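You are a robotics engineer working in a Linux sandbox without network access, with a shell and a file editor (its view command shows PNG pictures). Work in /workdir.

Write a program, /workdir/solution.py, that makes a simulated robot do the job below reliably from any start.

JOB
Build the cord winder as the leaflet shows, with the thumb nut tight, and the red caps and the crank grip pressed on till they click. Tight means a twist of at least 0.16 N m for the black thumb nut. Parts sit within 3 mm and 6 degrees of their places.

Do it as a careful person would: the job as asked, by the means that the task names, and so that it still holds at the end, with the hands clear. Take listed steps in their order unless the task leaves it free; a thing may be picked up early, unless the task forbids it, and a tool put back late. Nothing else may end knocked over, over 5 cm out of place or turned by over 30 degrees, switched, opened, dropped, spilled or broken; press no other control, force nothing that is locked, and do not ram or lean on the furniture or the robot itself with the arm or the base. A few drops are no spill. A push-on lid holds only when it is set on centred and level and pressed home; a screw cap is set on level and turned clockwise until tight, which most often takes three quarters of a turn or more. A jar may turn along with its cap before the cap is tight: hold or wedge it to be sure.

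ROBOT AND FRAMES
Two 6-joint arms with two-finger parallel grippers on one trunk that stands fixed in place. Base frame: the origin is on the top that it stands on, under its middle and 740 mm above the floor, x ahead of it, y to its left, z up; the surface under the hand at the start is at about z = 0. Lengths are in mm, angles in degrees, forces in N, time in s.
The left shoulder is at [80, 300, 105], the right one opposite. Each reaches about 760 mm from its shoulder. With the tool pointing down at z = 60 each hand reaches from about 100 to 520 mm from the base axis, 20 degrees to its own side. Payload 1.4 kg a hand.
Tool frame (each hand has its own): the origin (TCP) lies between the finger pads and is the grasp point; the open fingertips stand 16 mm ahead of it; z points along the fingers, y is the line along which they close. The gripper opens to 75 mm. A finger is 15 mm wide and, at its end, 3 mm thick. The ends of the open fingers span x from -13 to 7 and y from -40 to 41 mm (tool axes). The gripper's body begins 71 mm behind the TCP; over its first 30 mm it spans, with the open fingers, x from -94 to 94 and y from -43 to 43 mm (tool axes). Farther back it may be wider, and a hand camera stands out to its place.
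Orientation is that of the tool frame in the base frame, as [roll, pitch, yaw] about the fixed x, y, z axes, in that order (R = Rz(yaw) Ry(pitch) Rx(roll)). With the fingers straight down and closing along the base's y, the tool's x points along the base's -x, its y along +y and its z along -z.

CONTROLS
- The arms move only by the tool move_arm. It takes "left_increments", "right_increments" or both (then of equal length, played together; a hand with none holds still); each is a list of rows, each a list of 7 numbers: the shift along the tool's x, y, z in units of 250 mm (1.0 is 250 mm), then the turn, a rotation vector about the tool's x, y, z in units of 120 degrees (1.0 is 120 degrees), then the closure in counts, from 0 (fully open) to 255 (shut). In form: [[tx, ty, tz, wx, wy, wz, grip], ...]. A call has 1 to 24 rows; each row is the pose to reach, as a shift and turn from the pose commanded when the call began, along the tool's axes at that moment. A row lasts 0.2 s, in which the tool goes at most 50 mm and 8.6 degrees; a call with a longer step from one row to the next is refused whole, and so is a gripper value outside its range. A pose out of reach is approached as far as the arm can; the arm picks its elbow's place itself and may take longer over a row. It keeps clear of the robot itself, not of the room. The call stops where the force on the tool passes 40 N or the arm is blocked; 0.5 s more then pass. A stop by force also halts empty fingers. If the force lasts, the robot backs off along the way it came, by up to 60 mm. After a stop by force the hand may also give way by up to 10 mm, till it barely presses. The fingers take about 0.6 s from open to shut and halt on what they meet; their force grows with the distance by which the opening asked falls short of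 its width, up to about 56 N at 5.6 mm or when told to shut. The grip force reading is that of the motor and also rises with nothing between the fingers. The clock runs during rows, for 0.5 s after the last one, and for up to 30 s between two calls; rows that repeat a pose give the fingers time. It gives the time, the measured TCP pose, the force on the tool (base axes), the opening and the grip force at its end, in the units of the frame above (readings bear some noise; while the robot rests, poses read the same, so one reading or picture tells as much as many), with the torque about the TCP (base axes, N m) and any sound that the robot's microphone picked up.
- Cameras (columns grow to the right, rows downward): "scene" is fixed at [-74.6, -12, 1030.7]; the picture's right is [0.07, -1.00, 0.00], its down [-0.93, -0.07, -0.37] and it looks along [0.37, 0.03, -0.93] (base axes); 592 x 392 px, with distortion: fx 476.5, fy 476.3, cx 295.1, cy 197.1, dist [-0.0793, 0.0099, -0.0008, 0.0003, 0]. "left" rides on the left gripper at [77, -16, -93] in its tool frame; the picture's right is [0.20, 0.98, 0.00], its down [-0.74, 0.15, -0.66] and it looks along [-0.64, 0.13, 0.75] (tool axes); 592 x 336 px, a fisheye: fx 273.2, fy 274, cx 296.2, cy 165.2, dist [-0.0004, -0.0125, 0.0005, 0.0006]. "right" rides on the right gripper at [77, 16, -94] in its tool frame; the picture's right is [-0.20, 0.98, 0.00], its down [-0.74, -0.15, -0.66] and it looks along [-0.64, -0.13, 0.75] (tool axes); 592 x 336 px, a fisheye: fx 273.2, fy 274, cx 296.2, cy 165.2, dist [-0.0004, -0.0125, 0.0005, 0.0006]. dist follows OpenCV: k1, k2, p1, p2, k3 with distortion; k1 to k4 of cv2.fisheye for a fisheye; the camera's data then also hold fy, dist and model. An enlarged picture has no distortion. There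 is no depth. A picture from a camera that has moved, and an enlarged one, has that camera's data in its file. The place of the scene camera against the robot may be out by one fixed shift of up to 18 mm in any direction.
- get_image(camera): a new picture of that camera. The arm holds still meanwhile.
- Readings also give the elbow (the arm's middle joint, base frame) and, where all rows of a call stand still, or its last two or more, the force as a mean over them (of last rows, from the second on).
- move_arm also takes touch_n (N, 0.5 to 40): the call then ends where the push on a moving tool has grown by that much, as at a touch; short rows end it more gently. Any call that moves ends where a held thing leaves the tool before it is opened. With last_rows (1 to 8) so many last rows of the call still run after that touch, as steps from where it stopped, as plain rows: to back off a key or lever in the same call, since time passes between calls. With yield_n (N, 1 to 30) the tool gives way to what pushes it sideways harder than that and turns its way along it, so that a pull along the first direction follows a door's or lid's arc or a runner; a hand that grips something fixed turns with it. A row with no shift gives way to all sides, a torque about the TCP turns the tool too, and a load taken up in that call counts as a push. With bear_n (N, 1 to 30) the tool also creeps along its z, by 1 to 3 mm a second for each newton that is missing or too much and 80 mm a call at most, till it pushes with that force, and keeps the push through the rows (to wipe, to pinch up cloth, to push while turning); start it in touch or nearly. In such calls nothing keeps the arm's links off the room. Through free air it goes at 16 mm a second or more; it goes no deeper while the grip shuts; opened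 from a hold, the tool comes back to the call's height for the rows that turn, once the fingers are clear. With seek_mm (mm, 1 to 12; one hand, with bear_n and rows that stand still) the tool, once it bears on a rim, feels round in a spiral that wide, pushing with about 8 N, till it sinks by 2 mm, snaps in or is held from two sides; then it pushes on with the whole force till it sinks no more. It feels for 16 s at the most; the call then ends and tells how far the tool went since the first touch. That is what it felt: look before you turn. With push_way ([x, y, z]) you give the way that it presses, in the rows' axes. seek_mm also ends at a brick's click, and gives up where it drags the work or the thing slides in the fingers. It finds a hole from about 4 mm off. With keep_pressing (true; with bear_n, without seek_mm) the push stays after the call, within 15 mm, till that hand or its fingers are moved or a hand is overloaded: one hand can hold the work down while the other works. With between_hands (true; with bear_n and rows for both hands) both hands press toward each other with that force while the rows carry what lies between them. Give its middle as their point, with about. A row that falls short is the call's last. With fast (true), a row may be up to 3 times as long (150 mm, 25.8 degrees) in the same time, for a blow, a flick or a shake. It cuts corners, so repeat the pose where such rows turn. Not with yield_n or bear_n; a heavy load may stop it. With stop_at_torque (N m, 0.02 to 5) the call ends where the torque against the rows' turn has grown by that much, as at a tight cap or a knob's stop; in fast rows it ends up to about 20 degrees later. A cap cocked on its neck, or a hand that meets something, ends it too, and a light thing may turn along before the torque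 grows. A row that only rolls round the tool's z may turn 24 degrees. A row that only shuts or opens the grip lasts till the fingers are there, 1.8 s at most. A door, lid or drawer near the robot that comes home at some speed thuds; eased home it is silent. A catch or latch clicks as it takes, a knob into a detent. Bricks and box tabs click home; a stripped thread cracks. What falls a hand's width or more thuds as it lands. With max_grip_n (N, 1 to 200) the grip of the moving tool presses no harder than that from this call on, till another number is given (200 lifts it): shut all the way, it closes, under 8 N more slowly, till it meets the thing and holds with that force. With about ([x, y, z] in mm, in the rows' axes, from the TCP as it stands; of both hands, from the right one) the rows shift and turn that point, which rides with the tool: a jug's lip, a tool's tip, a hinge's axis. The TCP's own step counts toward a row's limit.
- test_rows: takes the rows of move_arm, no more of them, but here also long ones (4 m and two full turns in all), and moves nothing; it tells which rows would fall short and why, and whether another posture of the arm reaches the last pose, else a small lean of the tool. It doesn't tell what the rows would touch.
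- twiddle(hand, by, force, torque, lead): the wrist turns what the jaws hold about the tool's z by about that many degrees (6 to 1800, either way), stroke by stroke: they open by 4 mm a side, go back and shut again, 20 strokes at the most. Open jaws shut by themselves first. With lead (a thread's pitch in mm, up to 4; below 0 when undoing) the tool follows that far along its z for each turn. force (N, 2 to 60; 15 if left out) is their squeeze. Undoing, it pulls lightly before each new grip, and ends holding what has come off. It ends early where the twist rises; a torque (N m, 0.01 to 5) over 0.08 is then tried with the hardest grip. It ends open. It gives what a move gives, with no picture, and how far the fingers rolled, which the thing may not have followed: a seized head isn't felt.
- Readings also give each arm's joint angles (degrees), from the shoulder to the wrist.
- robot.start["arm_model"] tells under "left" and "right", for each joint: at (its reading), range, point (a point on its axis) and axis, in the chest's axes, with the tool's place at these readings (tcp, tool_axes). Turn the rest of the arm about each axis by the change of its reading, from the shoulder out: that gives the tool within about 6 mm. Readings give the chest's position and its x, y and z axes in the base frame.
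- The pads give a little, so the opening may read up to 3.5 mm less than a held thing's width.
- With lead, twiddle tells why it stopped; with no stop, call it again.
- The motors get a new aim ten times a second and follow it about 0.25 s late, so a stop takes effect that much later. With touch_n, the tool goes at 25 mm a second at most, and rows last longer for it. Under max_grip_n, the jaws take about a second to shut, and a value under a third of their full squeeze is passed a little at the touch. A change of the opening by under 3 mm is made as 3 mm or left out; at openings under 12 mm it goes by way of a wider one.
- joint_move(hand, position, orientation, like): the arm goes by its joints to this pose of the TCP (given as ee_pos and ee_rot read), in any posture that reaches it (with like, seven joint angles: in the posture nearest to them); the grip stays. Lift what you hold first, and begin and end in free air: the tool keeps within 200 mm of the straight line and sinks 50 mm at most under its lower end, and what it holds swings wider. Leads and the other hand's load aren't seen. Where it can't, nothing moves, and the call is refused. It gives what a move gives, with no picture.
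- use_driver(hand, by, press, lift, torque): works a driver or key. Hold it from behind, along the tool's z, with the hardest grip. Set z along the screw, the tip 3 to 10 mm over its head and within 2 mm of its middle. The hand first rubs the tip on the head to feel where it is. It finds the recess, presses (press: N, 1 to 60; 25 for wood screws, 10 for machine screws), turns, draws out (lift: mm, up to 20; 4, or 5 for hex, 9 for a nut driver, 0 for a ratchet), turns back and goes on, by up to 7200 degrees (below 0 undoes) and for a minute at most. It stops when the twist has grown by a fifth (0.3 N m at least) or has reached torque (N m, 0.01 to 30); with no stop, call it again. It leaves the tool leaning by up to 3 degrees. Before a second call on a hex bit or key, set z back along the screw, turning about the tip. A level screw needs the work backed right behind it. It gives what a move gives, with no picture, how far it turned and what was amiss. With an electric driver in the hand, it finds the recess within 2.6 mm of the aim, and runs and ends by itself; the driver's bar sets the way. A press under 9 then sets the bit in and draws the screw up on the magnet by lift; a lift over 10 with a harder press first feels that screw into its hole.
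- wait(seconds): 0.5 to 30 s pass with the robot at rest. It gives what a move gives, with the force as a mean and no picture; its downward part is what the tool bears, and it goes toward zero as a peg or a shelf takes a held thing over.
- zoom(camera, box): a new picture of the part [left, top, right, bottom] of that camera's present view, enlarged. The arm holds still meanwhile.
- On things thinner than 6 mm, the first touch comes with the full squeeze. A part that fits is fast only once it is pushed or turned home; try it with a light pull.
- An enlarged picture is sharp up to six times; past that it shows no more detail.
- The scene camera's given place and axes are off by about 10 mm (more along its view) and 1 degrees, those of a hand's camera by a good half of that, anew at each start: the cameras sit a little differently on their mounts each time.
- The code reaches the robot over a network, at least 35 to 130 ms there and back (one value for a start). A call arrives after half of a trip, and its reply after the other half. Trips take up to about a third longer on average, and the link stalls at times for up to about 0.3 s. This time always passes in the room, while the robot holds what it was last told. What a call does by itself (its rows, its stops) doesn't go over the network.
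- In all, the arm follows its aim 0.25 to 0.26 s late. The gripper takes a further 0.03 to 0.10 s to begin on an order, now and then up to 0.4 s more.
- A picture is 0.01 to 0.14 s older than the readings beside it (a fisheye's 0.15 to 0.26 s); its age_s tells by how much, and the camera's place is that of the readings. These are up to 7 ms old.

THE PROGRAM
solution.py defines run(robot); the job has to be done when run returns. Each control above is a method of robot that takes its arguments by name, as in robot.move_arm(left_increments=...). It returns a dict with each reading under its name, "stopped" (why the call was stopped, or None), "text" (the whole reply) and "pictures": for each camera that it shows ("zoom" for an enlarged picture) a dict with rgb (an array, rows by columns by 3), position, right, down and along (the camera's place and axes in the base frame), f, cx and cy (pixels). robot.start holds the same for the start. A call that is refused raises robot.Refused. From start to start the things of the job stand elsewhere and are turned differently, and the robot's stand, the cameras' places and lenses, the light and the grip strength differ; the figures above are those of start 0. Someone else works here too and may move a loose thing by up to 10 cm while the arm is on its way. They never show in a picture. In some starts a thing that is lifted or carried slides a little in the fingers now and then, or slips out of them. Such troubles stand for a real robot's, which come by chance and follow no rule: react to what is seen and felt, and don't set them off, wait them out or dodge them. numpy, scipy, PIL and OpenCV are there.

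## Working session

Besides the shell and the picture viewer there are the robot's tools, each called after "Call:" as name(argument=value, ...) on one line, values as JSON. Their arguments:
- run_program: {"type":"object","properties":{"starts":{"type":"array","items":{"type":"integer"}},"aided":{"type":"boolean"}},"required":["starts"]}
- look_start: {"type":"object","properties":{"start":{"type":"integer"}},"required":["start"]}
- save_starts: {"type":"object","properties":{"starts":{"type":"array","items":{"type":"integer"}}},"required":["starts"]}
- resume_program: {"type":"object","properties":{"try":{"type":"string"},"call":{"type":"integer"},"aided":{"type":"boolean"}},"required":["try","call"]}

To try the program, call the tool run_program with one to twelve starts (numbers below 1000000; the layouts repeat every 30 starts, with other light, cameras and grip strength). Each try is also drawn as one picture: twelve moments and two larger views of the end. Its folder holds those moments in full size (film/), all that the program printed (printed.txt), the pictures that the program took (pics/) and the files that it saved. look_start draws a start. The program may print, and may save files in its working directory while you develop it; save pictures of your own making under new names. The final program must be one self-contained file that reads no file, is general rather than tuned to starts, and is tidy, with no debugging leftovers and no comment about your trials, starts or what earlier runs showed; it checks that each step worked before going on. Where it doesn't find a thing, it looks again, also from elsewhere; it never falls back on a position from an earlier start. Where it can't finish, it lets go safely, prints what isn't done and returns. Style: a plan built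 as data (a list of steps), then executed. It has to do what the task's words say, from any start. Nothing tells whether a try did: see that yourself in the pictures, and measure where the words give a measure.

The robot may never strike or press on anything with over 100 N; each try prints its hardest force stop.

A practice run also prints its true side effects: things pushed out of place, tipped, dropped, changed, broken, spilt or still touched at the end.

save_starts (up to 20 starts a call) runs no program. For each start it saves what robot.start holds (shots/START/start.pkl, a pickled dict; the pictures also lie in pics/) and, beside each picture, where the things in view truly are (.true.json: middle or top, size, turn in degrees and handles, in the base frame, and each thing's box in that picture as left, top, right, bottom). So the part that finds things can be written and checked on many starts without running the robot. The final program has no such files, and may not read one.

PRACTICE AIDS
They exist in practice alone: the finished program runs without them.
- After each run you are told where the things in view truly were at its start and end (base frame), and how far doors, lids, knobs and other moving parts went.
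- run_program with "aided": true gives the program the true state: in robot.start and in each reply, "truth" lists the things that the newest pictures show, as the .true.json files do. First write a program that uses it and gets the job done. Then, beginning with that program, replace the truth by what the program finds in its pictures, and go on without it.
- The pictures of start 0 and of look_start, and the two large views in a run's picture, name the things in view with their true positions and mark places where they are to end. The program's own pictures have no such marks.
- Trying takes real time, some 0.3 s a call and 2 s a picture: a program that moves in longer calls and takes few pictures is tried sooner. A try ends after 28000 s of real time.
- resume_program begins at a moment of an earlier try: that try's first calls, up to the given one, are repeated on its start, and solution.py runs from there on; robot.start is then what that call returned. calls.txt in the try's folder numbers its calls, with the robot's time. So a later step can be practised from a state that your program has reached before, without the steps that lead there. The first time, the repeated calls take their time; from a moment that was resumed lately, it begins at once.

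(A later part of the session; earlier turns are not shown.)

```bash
        if best[1] is not None:
            part.pose = step.pose(table, best[1]) @ spin(2, yaw)
            return best[1]
    table.lose(part)
    raise Trouble(f"the {part.kind.name} isn't on its post")


class Fitting:
    """Takes a part and brings it onto its post."""

    def __init__(self, arms, table, step, attempt):
        grasp = choose_grasp(arms, table, step, attempt)
        dbg('STEP', step.name, grasp.arm.name, grasp.part.pose[:2, 3], 'tilt', grasp.tilt, 'bearings %.0f %.0f' % (grasp.pick_bearing, wrap(grasp.place_bearing)), 'rating %.1f' % grasp.rating)
        self.arm, self.bearing, self.table, self.step = grasp.arm, grasp.place_bearing, table, step
        make_room(arms, table, self.arm)
        pick(grasp, table)
        travel(self.arm, table, self.tool_for(step.top + ABOVE))
        view = self.arm.view(WIDE_BOX)
        sight_held(self.arm, table, view)
        sight_fixture(self.arm, table, step, view, 3, REEL_TURNS)
        self.arm.heard = ""

    @property
    def foot(self):
        return carry(self.arm.tool, self.arm.load.pose[:3, 3])

    @property
    def height(self):
        return self.foot[2] - self.step.pose(self.table, 0)[2, 3]

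    @property
    def clicked(self):
        return "snap" in self.arm.heard or "click" in self.arm.heard

    def tool_for(self, height):
        """The tool, near the planned bearing, with which the part is upright at this height."""
        load, foot = self.arm.load, self.step.pose(self.table, height)[:3, 3]
        tool = upright_tool(load, foot, self.bearing)
        if not len(load.kind.marks):
            return tool
        askew = wrap(heading((tool @ load.pose)[:2, 0]) - wanted_yaw(self.table, load.kind), 60)
        return upright_tool(load, foot, self.bearing - askew)

    def look(self):
        arm, end = self.arm, self.step.pose(self.table, self.step.top)
        below = carry(end, [(x, y, -45) for x, y in around(25)])
        view = arm.view_of(np.vstack([padded(arm.load.moved(arm.tool), 4), below]))
        sight_held(arm, self.table, view)
        sight_fixture(arm, self.table, self.step, view, 1.5)

    def centre(self, gate, aside, within):
        """Nudges the wrist till a turn of the shoulder alone would take the part's foot through the gate."""
        for tries_left in range(6, -1, -1):
            self.look()
            target = self.step.pose(self.table, gate)[:3, 3] + carry(spin(2, self.bearing), (*aside, 0))
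            slopes = self.arm.slopes(self.foot)[:, [1, 3, 4]]
            turns = np.linalg.solve(slopes, target - self.foot)
            misses = (np.abs(turns) * np.linalg.norm(slopes, axis=0))[1:]
            dbg('miss', misses * np.sign(turns[1:]), 'gap %.1f' % (self.height - gate))
            if np.linalg.norm(misses) < within + 0.05 * (6 - tries_left) or not tries_left:
                return
            if misses.max() > 4 or self.height < gate + 1.5:
                self.arm.line(self.tool_for(gate + GAP + max(gate + 1.5 - self.height, 0)), pace=5)
            else:
                self.arm.nudge(np.r_[0, 0, 0, turns[1:] * (misses > 0.6 * within), 0])

    def pass_gate(self, gate, within):
        """Lowers the part through a height where it may catch; tries again, a little aside, if it does."""
        through = gate - min(5.5, 0.7 * (gate - self.step.seat))
        for aside in ((0, 0), (0, 0), (1.5, 0), (-1.5, 0), (0, 1.5), (0, -1.5), (3, 0), (-3, 0)):
            self.arm.line(self.tool_for(gate + GAP), pace=6)
            self.centre(gate, within * np.array(aside), within)
            for depth in (self.height - gate + 9, 4):
                self.arm.plunge(self.foot, depth)
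                dbg('PLUNGE', self.step.name, gate, self.foot - self.step.pose(self.table, gate)[:3, 3], 'F', self.arm.reply[self.arm.name + '_force'], 'BLOCKED' * int(self.height > through))
                if self.height < through:
                    return
        raise Trouble(f"the {self.step.kind.name} doesn't go onto its post")

    def lower(self, height):
        """Takes the part down to the height, with a light push if it lags."""
        for beyond in (1, 6, 12):
            self.arm.line(self.tool_for(height - beyond), pace=4, free=False)
            dbg('lowered to seat%+.1f: %+.1f' % (height - beyond - self.step.seat, self.height - self.step.seat), (self.foot - self.step.pose(self.table, 0)[:3, 3])[:2], 'F', self.arm.reply[self.arm.name + '_force'], 'w', self.arm.opening)
            if self.height < height + 2.5:
                return

    def press(self):
        """Pushes the part straight down, harder and harder, till it clicks."""
        start = self.foot
        for force in range(8, 33, 4):
            if self.clicked:
                return
            self.arm.push(self.foot, np.r_[0.4 * (start - self.foot)[:2], -force])
            dbg('pressed', force, '%+.1f' % (self.height - self.step.seat), (self.foot - start)[:2], 'F', self.arm.reply[self.arm.name + '_force'], 'lean %.1f' % lean(self.arm.tool @ self.arm.load.pose))

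    def let_go(self):
        """Opens the hand and lifts it; gives the part, which should now be on its seat."""
        arm, step, table = self.arm, self.step, self.table
        arm.relax()
        held, above = arm.tool @ arm.load.pose, self.tool_for(step.top + ABOVE)
        if step.carrier:
            dragged = wrap(heading(held[:2, 3] - SHAFT) - heading(step.pose(table, 0)[:2, 3] - SHAFT))
            table.turn_reel(dragged if abs(dragged) > 2.5 else 0)
        yaw = wrap(heading(held[:2, 0]), 60 if step.kind is ORANGE else 360)
        part = Part(step.kind, shift(*step.pose(table, step.seat)[:3, 3]) @ spin(2, yaw))
        arm.load = None
        table.parts.append(part)
        arm.set_opening(step.kind.width + RELEASE_PLAY)
        arm.line(shift(z=above[2, 3] - arm.tool[2, 3]) @ arm.tool)
        return part


def put_on(arms, table, step, attempt, pressed=False):
    """Puts a part on its post and makes sure that it sits on its seat."""
    fitting = Fitting(arms, table, step, attempt)
    try:
        for gate, within in step.gates:
            fitting.pass_gate(gate, within)
        fitting.lower(lowest_hold(step))
        if pressed:
            fitting.press()
    except Trouble:
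        if fitting.arm.grips(step.kind):
            raise
    part = fitting.let_go()
    above = sight_on_post(fitting.arm, table, step, part) - step.seat
    if above > 2.5:
        raise Trouble(f"the {step.kind.name} hangs {above:.0f} mm above its seat")
    if pressed and not fitting.clicked:
        raise Trouble(f"the {step.kind.name} hasn't clicked")
    part.pose = shift(z=-above) @ part.pose
    part.steps.append(step)


def click_on(arms, table, step, attempt):
    put_on(arms, table, step, attempt, pressed=True)


# ------------------------------------------------------------------ turning the nut

PITCH = 1.25
NUT_OPENING = NUT.width + RELEASE_PLAY + 2
RUNNING_GRIP, RUNNING_TORQUE, TIGHT_TORQUE = 14.0, 0.15, 0.28


class Spanner:
    """Turns the nut about the shaft in strokes of one hand."""

    def __init__(self, arm, table, nut):
        self.arm, self.nut, self.own = arm, nut, arm.bearing_to(nut.middle)
        cloud = table.cloud([nut])

        def stroke_for(tilt):
            self.tilt = tilt
            ends = [next((swing for swing in np.arange(7, 80, 7.0)
                          if ease(arm, [self.tool_for(way * swing)], NUT_OPENING, cloud) < -8), 84) - 7
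                    for way in (1, -1)]
            return np.arange(ends[0], -ends[1] - 1, -7.0)

        self.stroke = stroke_for(max((20, 27, 15, 34), key=lambda tilt: len(stroke_for(tilt))))
        dbg('stroke', self.tilt, self.stroke[0], self.stroke[-1])

    def tool_for(self, swing):
        return grasp_pose(self.nut.pose[:3, 3], NUT, self.own + swing, self.tilt)

    @property
    def swing(self):
        return wrap(heading(-self.arm.tool[:2, 0]) - self.own)

    def turn(self, swings, squeeze, torque):
        """One stroke from a new grip; tells how far it went and whether the twist rose by the torque."""
        arm = self.arm
        back = np.linspace(self.swing, swings[0], int(abs(self.swing - swings[0]) / 7) + 2)[1:]
        arm.follow([arm.joints_for(self.tool_for(swing)) for swing in back], 45)
        arm.set_opening(0, max_grip_n=squeeze)
        try:
            if not arm.grips(NUT):
                raise Trouble("the hand doesn't get hold of the thumb nut")
            way = [arm.joints_for(shift(z=-2) @ self.tool_for(swing)) for swing in swings[1:]]
            stopped = not arm.follow(way, 45, free=False, stop_at_torque=torque)
            went = swings[0] - self.swing
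            dbg('turned by %.0f' % went, stopped, arm.reply[arm.name + '_torque'], arm.opening)
            arm.relax()
        finally:
            arm.set_opening(NUT_OPENING)
        return went, stopped

    def run_down(self, seat):
        """Turns the nut clockwise till a hard grip can't turn it on; tells whether it came to that."""
        for _ in range(int(3000 / np.ptp(self.stroke))):
            went, stopped = self.turn(self.stroke, RUNNING_GRIP, RUNNING_TORQUE)
            self.nut.pose[2, 3] = max(seat, self.nut.pose[2, 3] - PITCH * went / 360)
            while stopped:
                went, stopped = self.turn(np.arange(21, -22, -2.0), 200, TIGHT_TORQUE)
                if stopped and went < 9:
                    return True
        return False


def tighten(arms, table, step, attempt):
    """Screws the nut down and makes sure that it is tight on its seat."""
    nut = table.fitted(NUT)[0]
    arm = min(arms, key=lambda arm: np.linalg.norm(arm.tool[:3, 3] - nut.middle))
    spanner = Spanner(arm, table, nut)
    make_room(arms, table, arm)
    travel(arm, table, shift(z=30) @ spanner.tool_for(0))
    arm.set_opening(NUT_OPENING)
    start = sight_on_post(arm, table, step, nut)
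    travel_left = shift(z=30) @ spanner.tool_for(0)
    arm.line(travel_left)
    arm.line(spanner.tool_for(0))
    tight = spanner.run_down(step.seat)
    arm.line(shift(z=30) @ arm.tool)
    arm.line(shift(z=30) @ spanner.tool_for(0))
    height = sight_on_post(arm, table, step, nut)
    if not tight and height > max(start - 1, step.seat + 6):
        nut.steps.clear()
        raise Trouble("the thumb nut doesn't take the thread")
    if not tight or height > step.seat + 2:
        raise Trouble("the thumb nut isn't tight on its seat")
    nut.steps.append(step)


# ------------------------------------------------------------------ the plan

PIN_GATES = [(PIN_TOP, 0.7)]
SHAFT_GATES = [(SHAFT_TOP, 1.5), (126.7, 1.3)]
THREAD_GATES = [(SHAFT_TOP, 0.7)]
PLAN = [
    *[Step(f"grey roller {n}", put_on, ROLLER, None, at, PIN_GATES, 46.4) for n, at in enumerate(PINS, 1)],
    *[Step(f"red cap {n}", click_on, CAP, None, at, PIN_GATES, 76.9) for n, at in enumerate(PINS, 1)],
    Step("lower white ring", put_on, RING, None, SHAFT, SHAFT_GATES, 20.4),
    Step("orange disc", put_on, ORANGE, None, SHAFT, SHAFT_GATES, 30.4),
    *[Step(f"blue peg {n}", put_on, PEG, ORANGE, at, [(STUD_TOP, 0.8)], 8.0)
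      for n, at in enumerate(sorted(STUDS, key=lambda at: at[1] - at[0]), 1)],
    Step("yellow disc", put_on, YELLOW, None, SHAFT, SHAFT_GATES, 88.4),
    Step("upper white ring", put_on, RING, None, SHAFT, SHAFT_GATES, 116.4),
    Step("thumb nut on the shaft", put_on, NUT, None, SHAFT, THREAD_GATES, 134.3),
    Step("thumb nut tight", tighten, NUT, None, SHAFT, THREAD_GATES, 126.7),
    Step("green crank grip", click_on, GRIP, YELLOW, CRANK, [(CRANK_TOP, 0.7)], 8.5),
]


def undone(table):
    return [step for step in PLAN if not any(step in part.steps for part in table.parts)]


def empty_hands(arms, table):
    """Puts down what the hands still hold, and notes where they lost what they don't."""
    for arm in arms:
        if arm.load and arm.grips(arm.load.kind):
            arm.relax()
            put_down(arm, table)
        elif arm.load:
            dbg('LOST', arm.load.kind.name, arm.tool[:3, 3], arm.robot.get_image(camera="scene") and '')
            arm.load = None
            table.hints.append(arm.tool[:3, 3] * [1, 1, 0])


def execute(arms, table, mishaps):
    """Does the plan's steps in their order; one that fails is tried again, up to a point."""
    attempts = dict.fromkeys(PLAN, 0)
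    while undone(table) and max(attempts.values()) < len(MANNERS):
        step = undone(table)[0]
        dbg(_save(arms, table, PLAN.index(step)))
        try:
            empty_hands(arms, table)
            find_missing(arms, table)
            step.action(arms, table, step, attempts[step])
        except mishaps as trouble:
            dbg('TROUBLE', trouble, '' if isinstance(trouble, Trouble) else _tb.format_exc())
            print(f"{step.name}: {trouble}")
            attempts[step] += 1


def stand_clear(arms, table, mishaps):
    for arm in arms:
        try:
            empty_hands([arm], table)
            park(arm, table)
        except mishaps as trouble:
            print(f"The {arm.name} hand can't stand clear: {trouble}")


def run(robot):
    arms, table = [Arm(robot, name) for name in SIDES], Table()
    mishaps = (Trouble, robot.Refused, ValueError)
    try:
        survey(arms, table)
    except mishaps as trouble:
        print(f"Nothing is built: {trouble}")
        return
    execute(arms, table, mishaps)
    stand_clear(arms, table, mishaps)
    left = [step.name for step in undone(table)]
    print("Not done: " + ", ".join(left) if left else "The cord winder is built.")
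E
python3 - <<'E'
p='/workdir/src/h_work.py'; s=open(p).read()
s=s.replace('''    travel_left = shift(z=30) @ spanner.tool_for(0)
    arm.line(travel_left)
''','''    arm.line(shift(z=30) @ spanner.tool_for(0))
''')
open(p,'w').write(s)
p='/workdir/harness.py'; s=open(p).read()
s=s.replace("('aim', 'bias',","('aim', 'rest', 'bias',")
s=s.replace("parts=[(KINDS.index(p.kind), p.pose, p.fitted) for p in table.parts])","parts=[(KINDS.index(p.kind), p.pose, [PLAN.index(t) for t in p.steps]) for p in table.parts], hints=table.hints)")
s=s.replace("""    _pk.dump(S, open('state_%02d.pkl' % index, 'wb')); dbg('state', index, 'saved at call', REC.n)""","""    _pk.dump(S, open('state_%02d.pkl' % index, 'wb'))
    if index >= _STOP: raise _Stop()
    return 'state %d saved at call %d' % (index, REC.n)""")
s=s.replace("p.fitted = fitted;","p.steps = [PLAN[t] for t in fitted or []];")
a=s.index("_PLAN = list(PLAN)"); b=s.index("class _Stop")
s=s[:a]+"def _step(move, centre):\n    s = step_of(move, centre); return '%s %s' % (s[:3], np.degrees(s[3:]))\n"+s[b:]
s=s.replace("""            elif 'build' in globals(): build(arms, table, _PLAN[S['index']:])
            else:
                for step in _PLAN[S['index']:]: fit_part(arms, table, step)
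""","""            else: execute(arms, table, (Trouble, robot.Refused, ValueError)); stand_clear(arms, table, Trouble)
""")
open(p,'w').write(s)
E
cat >> dev.py <<'E'
def _step(move, centre):
    s = step_of(move, centre); return '%s %s' % (s[:3], np.degrees(s[3:]))
class Dummy:
    def test_rows(s,**k): return {'text':''}
def load_state(path):
    S=pickle.load(open(path,'rb')); arms=[]; table=Table(); robot=Dummy()
    for name,d in zip(SIDES,S['arms']):
        robot.start={**d['reply'],'pictures':{name:{**d['lens'],'rgb':np.full(d['lens']['rgb'],128,np.uint8)}}}
        a=Arm(robot,name); a.__dict__.update({k:v for k,v in d.items() if k!='lens'}); a.set_mount(a.mount); a.set_calibration(a.calibration); arms.append(a)
    table.plate=Body(PLATE,np.eye(4)); table.leaflet=Body(LEAFLET,S['leaflet']) if S['leaflet'] is not None else None
    for k,pose,fitted in S['parts']:
        p=Part(KINDS[k],pose); p.steps=[PLAN[t] for t in fitted] if isinstance(fitted,list) else [PLAN[0]]*fitted; table.parts.append(p)
    return arms,table
def view_at(R,n,arm):
    k=n-1
    while R[k][0]!='move_arm': k-=1
    arm.reply=R[k][2]; tool=arm.tool
    return View(decode(R[n][2])['pictures']['zoom'],tool@arm.mount,fingers(tool,arm.opening)+[Body(PALM,tool)],arm.grey)
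E
cat > tmp/m.py <<'E'
exec(open('/workdir/dev.py').read())
for run,n,side in (('024_start9',184,0),('024_start9',190,0),('024_start1',191,0),('024_start2',193,1)):
    arms,table=load_state(f'runs/{run}/state_05.pkl'); v=view_at(records(run),n,arms[side]); t=time.time()
    locate(v,table,table.loose(ORANGE)[0],5); print(time.time()-t)
for run,k,j in (('024_start5',12,12),('024_start2',5,5),('024_start4',15,16)):
    arms,table=load_state(f'runs/{run}/state_{k:02d}.pkl'); t=time.time()
    g=choose_grasp(arms,table,PLAN[j],0); print(run,g.arm.name,g.tilt,g.pick_bearing,g.place_bearing,g.rating,time.time()-t)
arms,table=load_state('runs/024_start6/state_06.pkl'); o=table.fitted(ORANGE)[0]; o.pose=shift(*o.pose[:3,3])@spin(2,wrap(heading(o.pose[:2,0]),60))
for j in range(6,12):
    t=time.time(); g=choose_grasp(arms,table,PLAN[j],0); print(PLAN[j].at,g.arm.name,g.tilt,g.pick_bearing,g.place_bearing,g.rating,time.time()-t)
    g.part.pose=PLAN[j].pose(table,8); g.part.steps=[PLAN[j]]
E
python3 tmp/m.py; python3 t5.py 2>&1 | tail -12
```

```text
sight orange disc [ 0.16 -0.76  1.35] merit 0.67 q 0.77
0.10416460037231445
sight orange disc [ 0.51 -0.59  1.36] merit 0.43 q 0.77
0.08194422721862793
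sight orange disc [ 1.56 -0.9   1.45] merit 0.57 q 0.74
0.09435153007507324
sight orange disc [-2.03  1.36  1.98] merit 0.39 q 0.43
0.08578920364379883
024_start5 right 27 -11.196904841037478 15.691944705981934 -0.770039462708185 0.061022043228149414
024_start2 left 20 -21.808458746075626 -48.18776547010988 -2.458730077572319e-05 0.013696670532226562
024_start4 right 20 15.77812676226403 53.92410534429103 0.0 0.020461082458496094
(45.03332099679079, -26.00000000000002) left 20 5.028328705747847 -7.039412174902623 -1.8936181370777712 0.041634559631347656
(-9.552245033349354e-15, -52.0) left 20 -15.999144285371859 -63.53160441250954 -1.2418541305874073 0.03709578514099121
(45.03332099679081, 25.999999999999996) left 20 -32.39502162525279 -72.20238554852614 -0.5010520679001595 0.02990245819091797
(-45.033320996790806, -26.000000000000007) left 20 -8.597415482145468 -56.49713733008465 -0.03647732609973531 0.011859416961669922
(3.184081677783118e-15, 52.0) left 20 -23.425843716753434 -23.903314615989203 -0.2974681171646303 0.030456066131591797
(-45.03332099679081, 25.999999999999996) left 20 -25.09207924839583 -31.906635164628412 -0.19753086419753085 0.03379559516906738
Traceback (most recent call last):
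  File "/workdir/t5.py", line 10, in <module>
    L=[]; _d=dbg; dbg=lambda *a:L.append((a[0][:5],a[-1],a[-2]));[find_parts(V,k,T.bodies(),1) for k in KINDS]; dbg=_d; print('   false',[(a[0],a[2]) for a in sorted(L,key=lambda a:-a[1])[:3]],'true',[(p.kind.name[:5],p.info) for p in sorted(T.parts,key=lambda p:p.merit)[:2]])
                                                                                                                                                                                                                          ^^^^^^
AttributeError: 'Part' object has no attribute 'info'
```

```bash
cd /workdir && ls && wc -l src/*.py harness.py && cat build.sh lg.sh harness.py
```

```text
__pycache__
ba.py
build.sh
dev.py
dims.py
exp_run.py
explib.py
fing1.py
fingdef.py
harness.py
jl.py
kin.py
lg.sh
mont.py
ms.py
old
pics
plot.py
runs
shots
show.py
solution.py
src
start0
t1.py
t10.py
t2.py
t3.py
t4.py
t5.py
t6.py
t7.py
t8.py
t9.py
tmp
vis0.py
x1.py
x2.py
x3.py
x4.py
x5.py
  231 src/a_geom.py
   86 src/b_shapes.py
  292 src/c_vision.py
  232 src/d_arm.py
  258 src/e_table.py
  167 src/f_survey.py
  121 src/g_grasp.py
  481 src/h_work.py
   65 harness.py
 1933 total
#!/bin/bash
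# [STOP=n] [FROM=runs/x/state_NN.pkl] build.sh [extra files...]: library + extras + harness
cd /workdir && cat src/*.py "$@" harness.py > solution.py
echo "_STOP = ${STOP:-99}" >> solution.py
if [ -n "$FROM" ]; then echo "_STATE = '$(base64 -w0 $FROM)'" >> solution.py; python3 -c "import pickle;print('resume at call',pickle.load(open('$FROM','rb'))['n'])"; else echo "_STATE = None" >> solution.py; fi
python3 -m py_compile solution.py
#!/bin/bash
# lg.sh run [from call] [to call]
awk -v a=${2:-0} -v b=${3:-99999} '{n=substr($1,2)+0; if (substr($1,1,1)!="[") {if (ok && $0 !~ /^(right_|left_|chest|right j|left j)/) print; next} ok=(n>=a && n<=b); if (ok) print}' /workdir/runs/$1*/out.txt | grep -v '^\[[0-9 ]*\] [a-z ]* 0\.[0-9]* \[' | cut -c1-${W:-200}

# ---- dev harness
import pickle as _pk, time as _tm, traceback as _tb, sys as _sys, os as _os, base64 as _b64
np.set_printoptions(precision=2, suppress=True, linewidth=200)
class _Rec:
    def __init__(s, robot):
        s._r = robot; s.start = robot.start; s.Refused = robot.Refused; s.calls = []; s.truth = None; s.t = 0
        s.f = open('rec.pkl', 'wb'); _pk.dump(('start', {}, robot.start), s.f); s.n = 0; s.k = 0
    def __getattr__(s, name):
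        def call(**kw):
            r = getattr(s._r, name)(**kw); s.n += 1; s.k = 0; s.t = r.get('t', s.t)
            q = dict(r)
            if q.get('pictures'):
                q['pictures'] = {k: {**p, 'rgb': cv2.imencode('.jpg', p['rgb'], [cv2.IMWRITE_JPEG_QUALITY, 97, cv2.IMWRITE_JPEG_SAMPLING_FACTOR, 0x111111])[1].tobytes()} for k, p in q['pictures'].items()}
            _pk.dump((name, kw, q), s.f); s.f.flush()
            if r.get('truth'): s.truth = r['truth']
            return r
        return call
_out = open('out.txt', 'w'); REC = None; _fits = open('fits.pkl', 'wb')
def dbg(*a):
    print('[%d %.0f]' % (REC.n, REC.t) if REC else '', *a, file=_out, flush=True)
_fit = Fit.__init__
def _fit2(self, shots, *a, **k):
    _fit(self, shots, *a, **k)
    v = shots[0][0]
    _pk.dump((getattr(v, 'n', -1), self.outlines[0].pixels.astype(np.float32), self.matched[:len(self.outlines[0].pixels)]), _fits); _fits.flush()
Fit.__init__ = _fit2
_view = View.__init__
def _view2(self, *a, **k):
    _view(self, *a, **k); self.n = REC.n
View.__init__ = _view2
def _save(arms, table, index):
    A = [{k: v for k, v in a.__dict__.items() if k in ('aim', 'rest', 'bias', 'grip', 'mount', 'grey', 'calibration', 'reply')} for a in arms]
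    for d, a in zip(A, arms):
        d['lens'] = {**a.lens, 'rgb': a.lens['rgb'].shape}; d['reply'] = {k: v for k, v in a.reply.items() if k not in ('pictures', 'truth', 'arm_model')}
    S = dict(n=REC.n, index=index, arms=A, leaflet=table.leaflet.pose if table.leaflet else None, parts=[(KINDS.index(p.kind), p.pose, [PLAN.index(t) for t in p.steps]) for p in table.parts], hints=table.hints)
    _pk.dump(S, open('state_%02d.pkl' % index, 'wb'))
    if index >= _STOP: raise _Stop()
    return 'state %d saved at call %d' % (index, REC.n)
def _load(robot, S):
    arms = []; table = Table()
    for name, d in zip(SIDES, S['arms']):
        robot.start = {**d['reply'], 'pictures': {name: {**d['lens'], 'rgb': np.full(d['lens']['rgb'], 128, np.uint8)}}}
        a = Arm(robot, name); a.__dict__.update({k: v for k, v in d.items() if k != 'lens'}); a.set_mount(a.mount); a.set_calibration(a.calibration); arms.append(a)
    table.plate = Body(PLATE, np.eye(4)); table.leaflet = Body(LEAFLET, S['leaflet']) if S['leaflet'] is not None else None
    for k, pose, fitted in S['parts']:
        p = Part(KINDS[k], pose); p.steps = [PLAN[t] for t in fitted or []]; table.parts.append(p)
    return arms, table
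def _step(move, centre):
    s = step_of(move, centre); return '%s %s' % (s[:3], np.degrees(s[3:]))
class _Stop(BaseException): pass
_run = run; _ST = []
def run(robot):
    global REC
    REC = _Rec(robot); t = _tm.time()
    try:
        if _STATE:
            S = _pk.loads(_b64.b64decode(_STATE)); REC.n = S['n']; arms, table = _load(REC, S)
            if 'experiment' in globals(): experiment(arms, table)
            else: execute(arms, table, (Trouble, robot.Refused, ValueError)); stand_clear(arms, table, Trouble)
        else: _run(REC)
    except _Stop: pass
    except Exception:
        dbg(_tb.format_exc()); print(_tb.format_exc()[-300:])
    dbg('real time', _tm.time() - t)
```

```bash
cd /workdir && cat src/a_geom.py src/b_shapes.py
```

```text
"""Builds the cord winder with both arms, guided by the hand cameras.

Each hand camera is first calibrated on its own fingers and each arm on the base plate, whose
middle is the origin of the working frame. Lengths are in mm; poses are 4 x 4 matrices.
"""
import math
from functools import cached_property

import cv2
import numpy as np
from scipy.optimize import least_squares
from scipy.spatial import ConvexHull, cKDTree
from scipy.spatial.transform import Rotation

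UP = np.array([0.0, 0.0, 1.0])
FAR = 30.0


# ------------------------------------------------------------------ poses

def shift(x=0.0, y=0.0, z=0.0):
    pose = np.eye(4)
    pose[:3, 3] = x, y, z
    return pose


def spin(axis, degrees):
    """A turn about the x (0), y (1) or z (2) axis."""
    pose = np.eye(4)
    i, j = (axis + 1) % 3, (axis + 2) % 3
    pose[i, i] = pose[j, j] = math.cos(math.radians(degrees))
    pose[j, i] = math.sin(math.radians(degrees))
    pose[i, j] = -pose[j, i]
    return pose


def inverse(pose):
    result = np.eye(4)
    result[:3, :3] = pose[:3, :3].T
    result[:3, 3] = -pose[:3, 3] @ pose[:3, :3]
    return result


def carry(pose, points):
    return np.asarray(points, float) @ pose[:3, :3].T + pose[:3, 3]


def motion(step, centre):
    """The move that turns by step[3:] (radians) about centre and shifts by step[:3]."""
    pose = np.eye(4)
    pose[:3, :3] = cv2.Rodrigues(np.array(step[3:], float))[0]
    pose[:3, 3] = centre + np.asarray(step[:3]) - pose[:3, :3] @ centre
    return pose


def step_of(pose, centre):
    """The inverse of motion()."""
    turn = Rotation.from_matrix(pose[:3, :3]).as_rotvec()
    return np.r_[carry(pose, centre) - centre, turn]


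def unit(vectors):
    return vectors / (np.linalg.norm(vectors, axis=-1, keepdims=True) + 1e-12)


def heading(vector):
    return math.degrees(math.atan2(vector[1], vector[0]))


def wrap(degrees, period=360.0):
    return (degrees + period / 2) % period - period / 2


def lean(pose):
    """The angle between the pose's z axis and the vertical."""
    return math.degrees(math.acos(np.clip(pose[2, 2], -1, 1)))


def aligning(axis, target):
    """The shortest turn (a rotation vector) that takes one unit vector to another."""
    normal = np.cross(axis, target)
    return unit(normal) * math.atan2(np.linalg.norm(normal), axis @ target)


# ------------------------------------------------------------------ arm kinematics

SIDES = {"left": 1, "right": -1}
FINGERS_DOWN = spin(1, 180)
WRIST_TO_TOOL = FINGERS_DOWN @ shift(44, 0, 166.25)
UPPER_ARM, FOREARM, FOREARM_RISE, WRIST_LINK = 264.0, 245.0, 60.0, 74.0
JOINT_LOW = np.array([-140, -80, 8, -85, 8, -113])
JOINT_HIGH = np.array([165, 110, 168, 85, 172, 113])


def links(side, q):
    """Poses of the shoulder, the elbow, the forearm's end, the wrist and the tool."""
    shoulder = shift(60, 300 * side, 105) @ spin(2, -side * q[0]) @ shift(20)
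    elbow = shoulder @ spin(1, q[1]) @ shift(z=UPPER_ARM)
    forearm = elbow @ spin(1, q[2] - 90) @ shift(FOREARM, 0, FOREARM_RISE)
    wrist = forearm @ spin(1, q[3] - 90) @ shift(z=-WRIST_LINK)
    tool = wrist @ spin(0, side * (q[4] - 90)) @ spin(2, side * q[5]) @ WRIST_TO_TOOL
    return shoulder, elbow, forearm, wrist, tool


def solve_joints(side, tool):
    """Joint angles for a tool pose; not numbers where it is out of reach."""
    wrist = shift(-60, -300 * side, -105) @ tool @ inverse(WRIST_TO_TOOL)
    swing = heading(wrist[:2, 3])
    wrist = spin(2, -swing) @ wrist
    pitch = math.atan2(wrist[0, 2], wrist[2, 2])
    out = wrist[0, 3] + WRIST_LINK * math.sin(pitch) - 20
    up = wrist[2, 3] + WRIST_LINK * math.cos(pitch)
    span = math.hypot(out, up)
    cosine = (UPPER_ARM ** 2 + span ** 2 - FOREARM ** 2 - FOREARM_RISE ** 2) / (2 * UPPER_ARM * span)
    if abs(cosine) > 1:
        return np.full(6, np.nan)
    upper = math.atan2(out, up) - math.acos(cosine)
    fore = math.atan2(out - UPPER_ARM * math.sin(upper), up - UPPER_ARM * math.cos(upper))
    fore += math.atan2(FOREARM_RISE, FOREARM)
    q = np.degrees([0, upper, fore - upper, pitch - fore, -side * math.asin(np.clip(wrist[1, 2], -1, 1)),
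                    side * math.atan2(wrist[1, 0], wrist[1, 1])])
    return q + [-side * swing, 0, 0, 180, 90, 0]


def joint_room(q):
    """Degrees left to the nearest joint limit; negative where the pose is out of reach."""
    return -90.0 if np.isnan(q[0]) else float(np.minimum(q - JOINT_LOW, JOINT_HIGH - q).min())


def hand_pose(position, bearing, tilt):
    """The tool at position, its fingers leaning by tilt from straight down toward the bearing."""
    return shift(*position) @ spin(2, bearing) @ spin(1, -tilt) @ FINGERS_DOWN


# ------------------------------------------------------------------ solids

class Solid:
    """A convex piece of a thing.

    Its colour is None where it only hides what lies behind it; rim is the height of an edge that
    shows even where it isn't on the outline.
    """

    def __init__(self, points, colour=None, rim=np.nan):
        self.points, self.colour = np.array(points, float), colour
        hull = ConvexHull(self.points)
        self.faces = hull.equations
        face = np.repeat(np.arange(len(self.faces)), 3)
        corner = np.tile([0, 1, 2], len(self.faces))
        other = hull.neighbors.ravel()
        flatness = np.sum(self.faces[face, :3] * self.faces[other, :3], axis=1)
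        real = (face < other) & (flatness < 1 - 1e-9)
        ends = np.c_[hull.simplices[face, (corner + 1) % 3], hull.simplices[face, (corner + 2) % 3]]
        self.edges, self.edge_faces = ends[real], np.c_[face, other][real]
        self.creased = np.all(self.points[self.edges, 2] == rim, axis=1)
        self.planes = self.faces[np.unique(self.faces.round(5), axis=0, return_index=True)[1]]
        self.centre = (self.points.min(0) + self.points.max(0)) / 2
        self.radius = np.linalg.norm(self.points - self.centre, axis=1).max()

    @cached_property
    def cloud(self):
        """Points some 5 mm apart that stand for the solid where clearances are reckoned."""
        low, high = self.points.min(0), self.points.max(0)
        axes = [np.linspace(a, b, int((b - a) / 5) + 2) for a, b in zip(low, high)]
        grid = np.stack(np.meshgrid(*axes), axis=-1).reshape(-1, 3)
        depth = grid @ self.planes[:, :3].T + self.planes[:, 3]
        onto = grid - self.planes[depth.argmax(1), :3] * depth.max(1)[:, None]
        points = np.vstack([self.points, onto[np.abs(depth.max(1)) < 3]])
        return points[np.unique(np.round(points / 4), axis=0, return_index=True)[1]]

    def distance(self, points):
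        """At least how far the nearest of the points is; negative where one lies inside."""
        spans = np.linalg.norm(points - self.centre, axis=1) - self.radius
        near = points[spans < FAR]
        return min(FAR, (near @ self.planes[:, :3].T + self.planes[:, 3]).max(1).min()) if len(near) else FAR

    def entry(self, origin, rays):
        """How far each ray runs before it enters the solid."""
        result = np.full(len(rays), np.inf)
        offset = self.centre - origin
        near = np.flatnonzero(offset @ offset - (rays @ offset) ** 2 < self.radius ** 2)
        if len(near):
            slope = rays[near] @ self.planes[:, :3].T + 1e-12
            run = -(self.planes[:, :3] @ origin + self.planes[:, 3]) / slope
            enter = np.where(slope < 0, run, -np.inf).max(1)
            leave = np.where(slope > 0, run, np.inf).min(1)
            result[near] = np.where((enter < leave) & (enter > 0), enter, np.inf)
        return result


def lathe(profile, at=(0.0, 0.0)):
    """Corners of a turned piece whose profile is a list of (radius, height)."""
    count = 16 + 4 * int(3 * math.sqrt(max(radius for radius, _ in profile)))
    angle = np.arange(count) * 2 * math.pi / count
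    return np.vstack([np.c_[at[0] + radius * np.cos(angle), at[1] + radius * np.sin(angle),
                            np.full(count, height)] for radius, height in profile])


def block(low, high, rounding=0.0):
    """Corners of a box with rounded edges."""
    low, high = np.array(low, float), np.array(high, float)
    signs = np.array([(x, y, z) for x in (-1, 1) for y in (-1, 1) for z in (-1, 1)])
    fan = [np.roll(way, k) for way in ((1, 0, 0), (1, 1, 0), (1, 0.41, 0), (0.41, 1, 0), (1, 1, 1))
           for k in range(3)]
    corner = (high - low) / 2 - rounding + unit(np.array(fan)) * rounding
    return np.unique(((low + high) / 2 + signs[:, None] * corner).reshape(-1, 3), axis=0)


def hole(radius, height, at=(0.0, 0.0)):
    """The mouth of a hole in a face that looks up, just under that face."""
    return Solid(lathe([(radius - 0.5, height - 0.02), (radius, height + 0.02)], at), "hole")


def around(radius, first=0.0):
    """Six places evenly spread on a circle."""
    return [(radius * math.cos(angle), radius * math.sin(angle))
            for angle in np.radians(first + 60 * np.arange(6))]


class Body:
    def __init__(self, solids, pose):
        self.solids, self.pose = solids, pose

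    def moved(self, move):
        return Body(self.solids, move @ self.pose)

    def corners(self):
        return carry(self.pose, np.vstack([solid.points for solid in self.solids]))

    def cloud(self):
        return carry(self.pose, np.vstack([solid.cloud for solid in self.solids]))


# ------------------------------------------------------------------ the things of the job

SHAFT, SHAFT_TOP = (0.0, 55.0), 140.8
PINS, PIN_TOP = [(21.0, -85.0), (-21.0, -85.0)], 86.2
STUDS, STUD_TOP = around(52.0, 30), 23.5
CRANK, CRANK_TOP = (-60.6, 0.0), 26.5

PLATE = [
    Solid(block((-64.9, -130, -1.5), (64.9, 130, 15.1), 4.2), "plate"),
    Solid(block((-41.9, -105.2, 5), (41.9, -64.8, 46.4), 3.4), "plate"),
    Solid(lathe([(14.9, 8), (14.9, 20.4)], SHAFT), "plate"),
    Solid(lathe([(6, 10), (6, 126), (5.3, 126.7)], SHAFT), "steel"),
    Solid(lathe([(3.9, 110), (3.9, SHAFT_TOP - 0.7), (3.2, SHAFT_TOP)], SHAFT), "steel"),
    *[Solid(lathe([(4, 35), (4, PIN_TOP - 0.7), (3.3, PIN_TOP)], at), "steel") for at in PINS],
    *[Solid(lathe([(4.8, 15), (4.3, 16.2), (2.2, 17.4)], (x, y)), "steel") for x in (-54, 54) for y in (-119, 119)],
]
LEAFLET_WIDTH, LEAFLET_LEAN = 424.0, shift(z=3) @ spin(1, 30)
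LEAFLET = [Solid(carry(LEAFLET_LEAN, block((-2, -215, -3), (2, 215, 303))))]


def disc(colour, hub_top):
    return [Solid(lathe([(74.3, 0), (75, 0.7), (75, 7.3), (74.3, 8)]), colour),
            Solid(lathe([(15, 2), (15, hub_top - 0.7), (14.3, hub_top)]), colour), hole(6.4, hub_top)]


class Kind:
    """A kind of loose part. It stands on z = 0 and is gripped where it is width wide, with the
    fingertips at the height tips."""

    def __init__(self, name, count, width, tips, solids):
        self.name, self.count, self.width, self.tips, self.solids = name, count, width, tips, solids
        corners = np.vstack([solid.points for solid in solids])
        self.radius, self.height = np.hypot(*corners[:, :2].T).max(), corners[:, 2].max()
        self.colour = solids[0].colour
        self.marks = np.array([solid.centre for solid in solids if np.hypot(*solid.centre[:2]) > 5])


ROLLER = Kind("grey roller", 2, 34, 10, [
    Solid(lathe([(16.8, 0), (17, 0.2), (17, 6.7), (15, 15.01)]), "grey"),
    Solid(lathe([(15, 14.99), (17, 23.3), (17, 29.8), (16.8, 30)]), "grey", rim=29.8), hole(4.7, 29.3)])
CAP = Kind("red cap", 2, 18, 3, [Solid(lathe([(8.7, 0), (9, 0.3), (9, 12.4), (6.8, 16)]), "red")])
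RING = Kind("white ring", 2, 30, 1.5, [
    Solid(lathe([(14.3, 0), (15, 0.7), (15, 9.3), (14.8, 9.8), (14.3, 10)]), "white", rim=9.8), hole(7.6, 10)])
PEG = Kind("blue peg", 6, 20, 26, [
    Solid(lathe([(10, 0), (10, 50)]), "blue"), Solid(lathe([(5.1, 45), (5.1, 58.5), (3.05, 62)]), "blue")])
NUT = Kind("black thumb nut", 1, 35, 5, [
    Solid(lathe([(17, 6), (17, 16.5), (16.7, 18)]), "black", rim=18),
    Solid(lathe([(10, 0), (10, 7)]), "black"), hole(4.3, 18)])
GRIP = Kind("green crank grip", 1, 22, 12, [Solid(lathe([(10.8, 0), (11, 0.2), (11, 33), (8, 40)]), "green")])
ORANGE = Kind("orange disc", 1, 30, 12, disc("orange", 32) + [
    Solid(lathe([(5, 2), (5, STUD_TOP - 3.3), (3.4, STUD_TOP)], at), "steel") for at in STUDS])
YELLOW = Kind("yellow disc", 1, 30, 11, disc("yellow", 28) + [hole(5.7, 8, at) for at in STUDS] + [
    Solid(lathe([(3.6, 2), (3.6, CRANK_TOP - 0.8), (3, CRANK_TOP)], CRANK), "steel")])
KINDS = [ORANGE, YELLOW, PEG, GRIP, CAP, NUT, ROLLER, RING]


# ------------------------------------------------------------------ the hands

# Cross-sections of the finger on the +y side, from its tip to its root.
FINGER_SECTIONS = np.array([
    [(5.97, 0, 16), (5.97, 3.01, 16), (-6.66, 0, 15.32), (-6.66, 2.6, 15.32)],
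    [(6.25, 0.6, -10.65), (6.25, 7.39, -10.65), (-30.26, 1.12, -10.39), (-30.26, 5, -10.39)],
    [(6.66, 1.44, -47.82), (6.66, 22.47, -47.82), (-56.21, 2.48, -42.4), (-56.21, 8, -42.4)],
    [(6.01, 1.76, -61.94), (6.01, 24.4, -61.94), (-64.34, 3.28, -61.43), (-64.34, 20.4, -61.43)]])
FINGERS = {side: [Solid(FINGER_SECTIONS[k:k + 2].reshape(-1, 3) * [1, side, 1], "black" if k < 2 else None)
                  for k in range(3)] + [Solid(block((-94, side * 12 - 13, -80), (9, side * 12 + 13, -57)))]
           for side in (1, -1)}
# The web from the back of each finger to its slide, which the camera doesn't see.
WEBS = {side: [Solid(np.array([(-30, 0, -8), (-30, 6, -8), (-94, 0, -54), (-94, 25, -54), (-30, 0, -57), (-30, 25, -57)])
                     * [1, side, 1])] for side in (1, -1)}
PALM = [Solid(block((-95, -46, -97), (9, 46, -62))), Solid(block((-95, -30, -200), (-13, 30, -95), 12))]
WRIST_MOTOR = Solid(block((-45, -35, -33), (98, 35, 110), 15))
FULL_OPENING = 75.0


def fingers(tool, opening, shapes=FINGERS):
    return [Body(shapes[side], tool @ shift(y=side * opening / 2)) for side in (1, -1)]


def camera_solids(mount):
    """The camera at its place on the hand, and the bar that holds it."""
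    case = carry(mount, block((-16, -16, -34), (16, 16, 3)))
    bar = np.vstack([carry(mount, block((-9, -9, -34), (9, 9, -20))), block((-20, -10, -144), (-10, 10, -126))])
    return [Solid(case), Solid(bar)]
```

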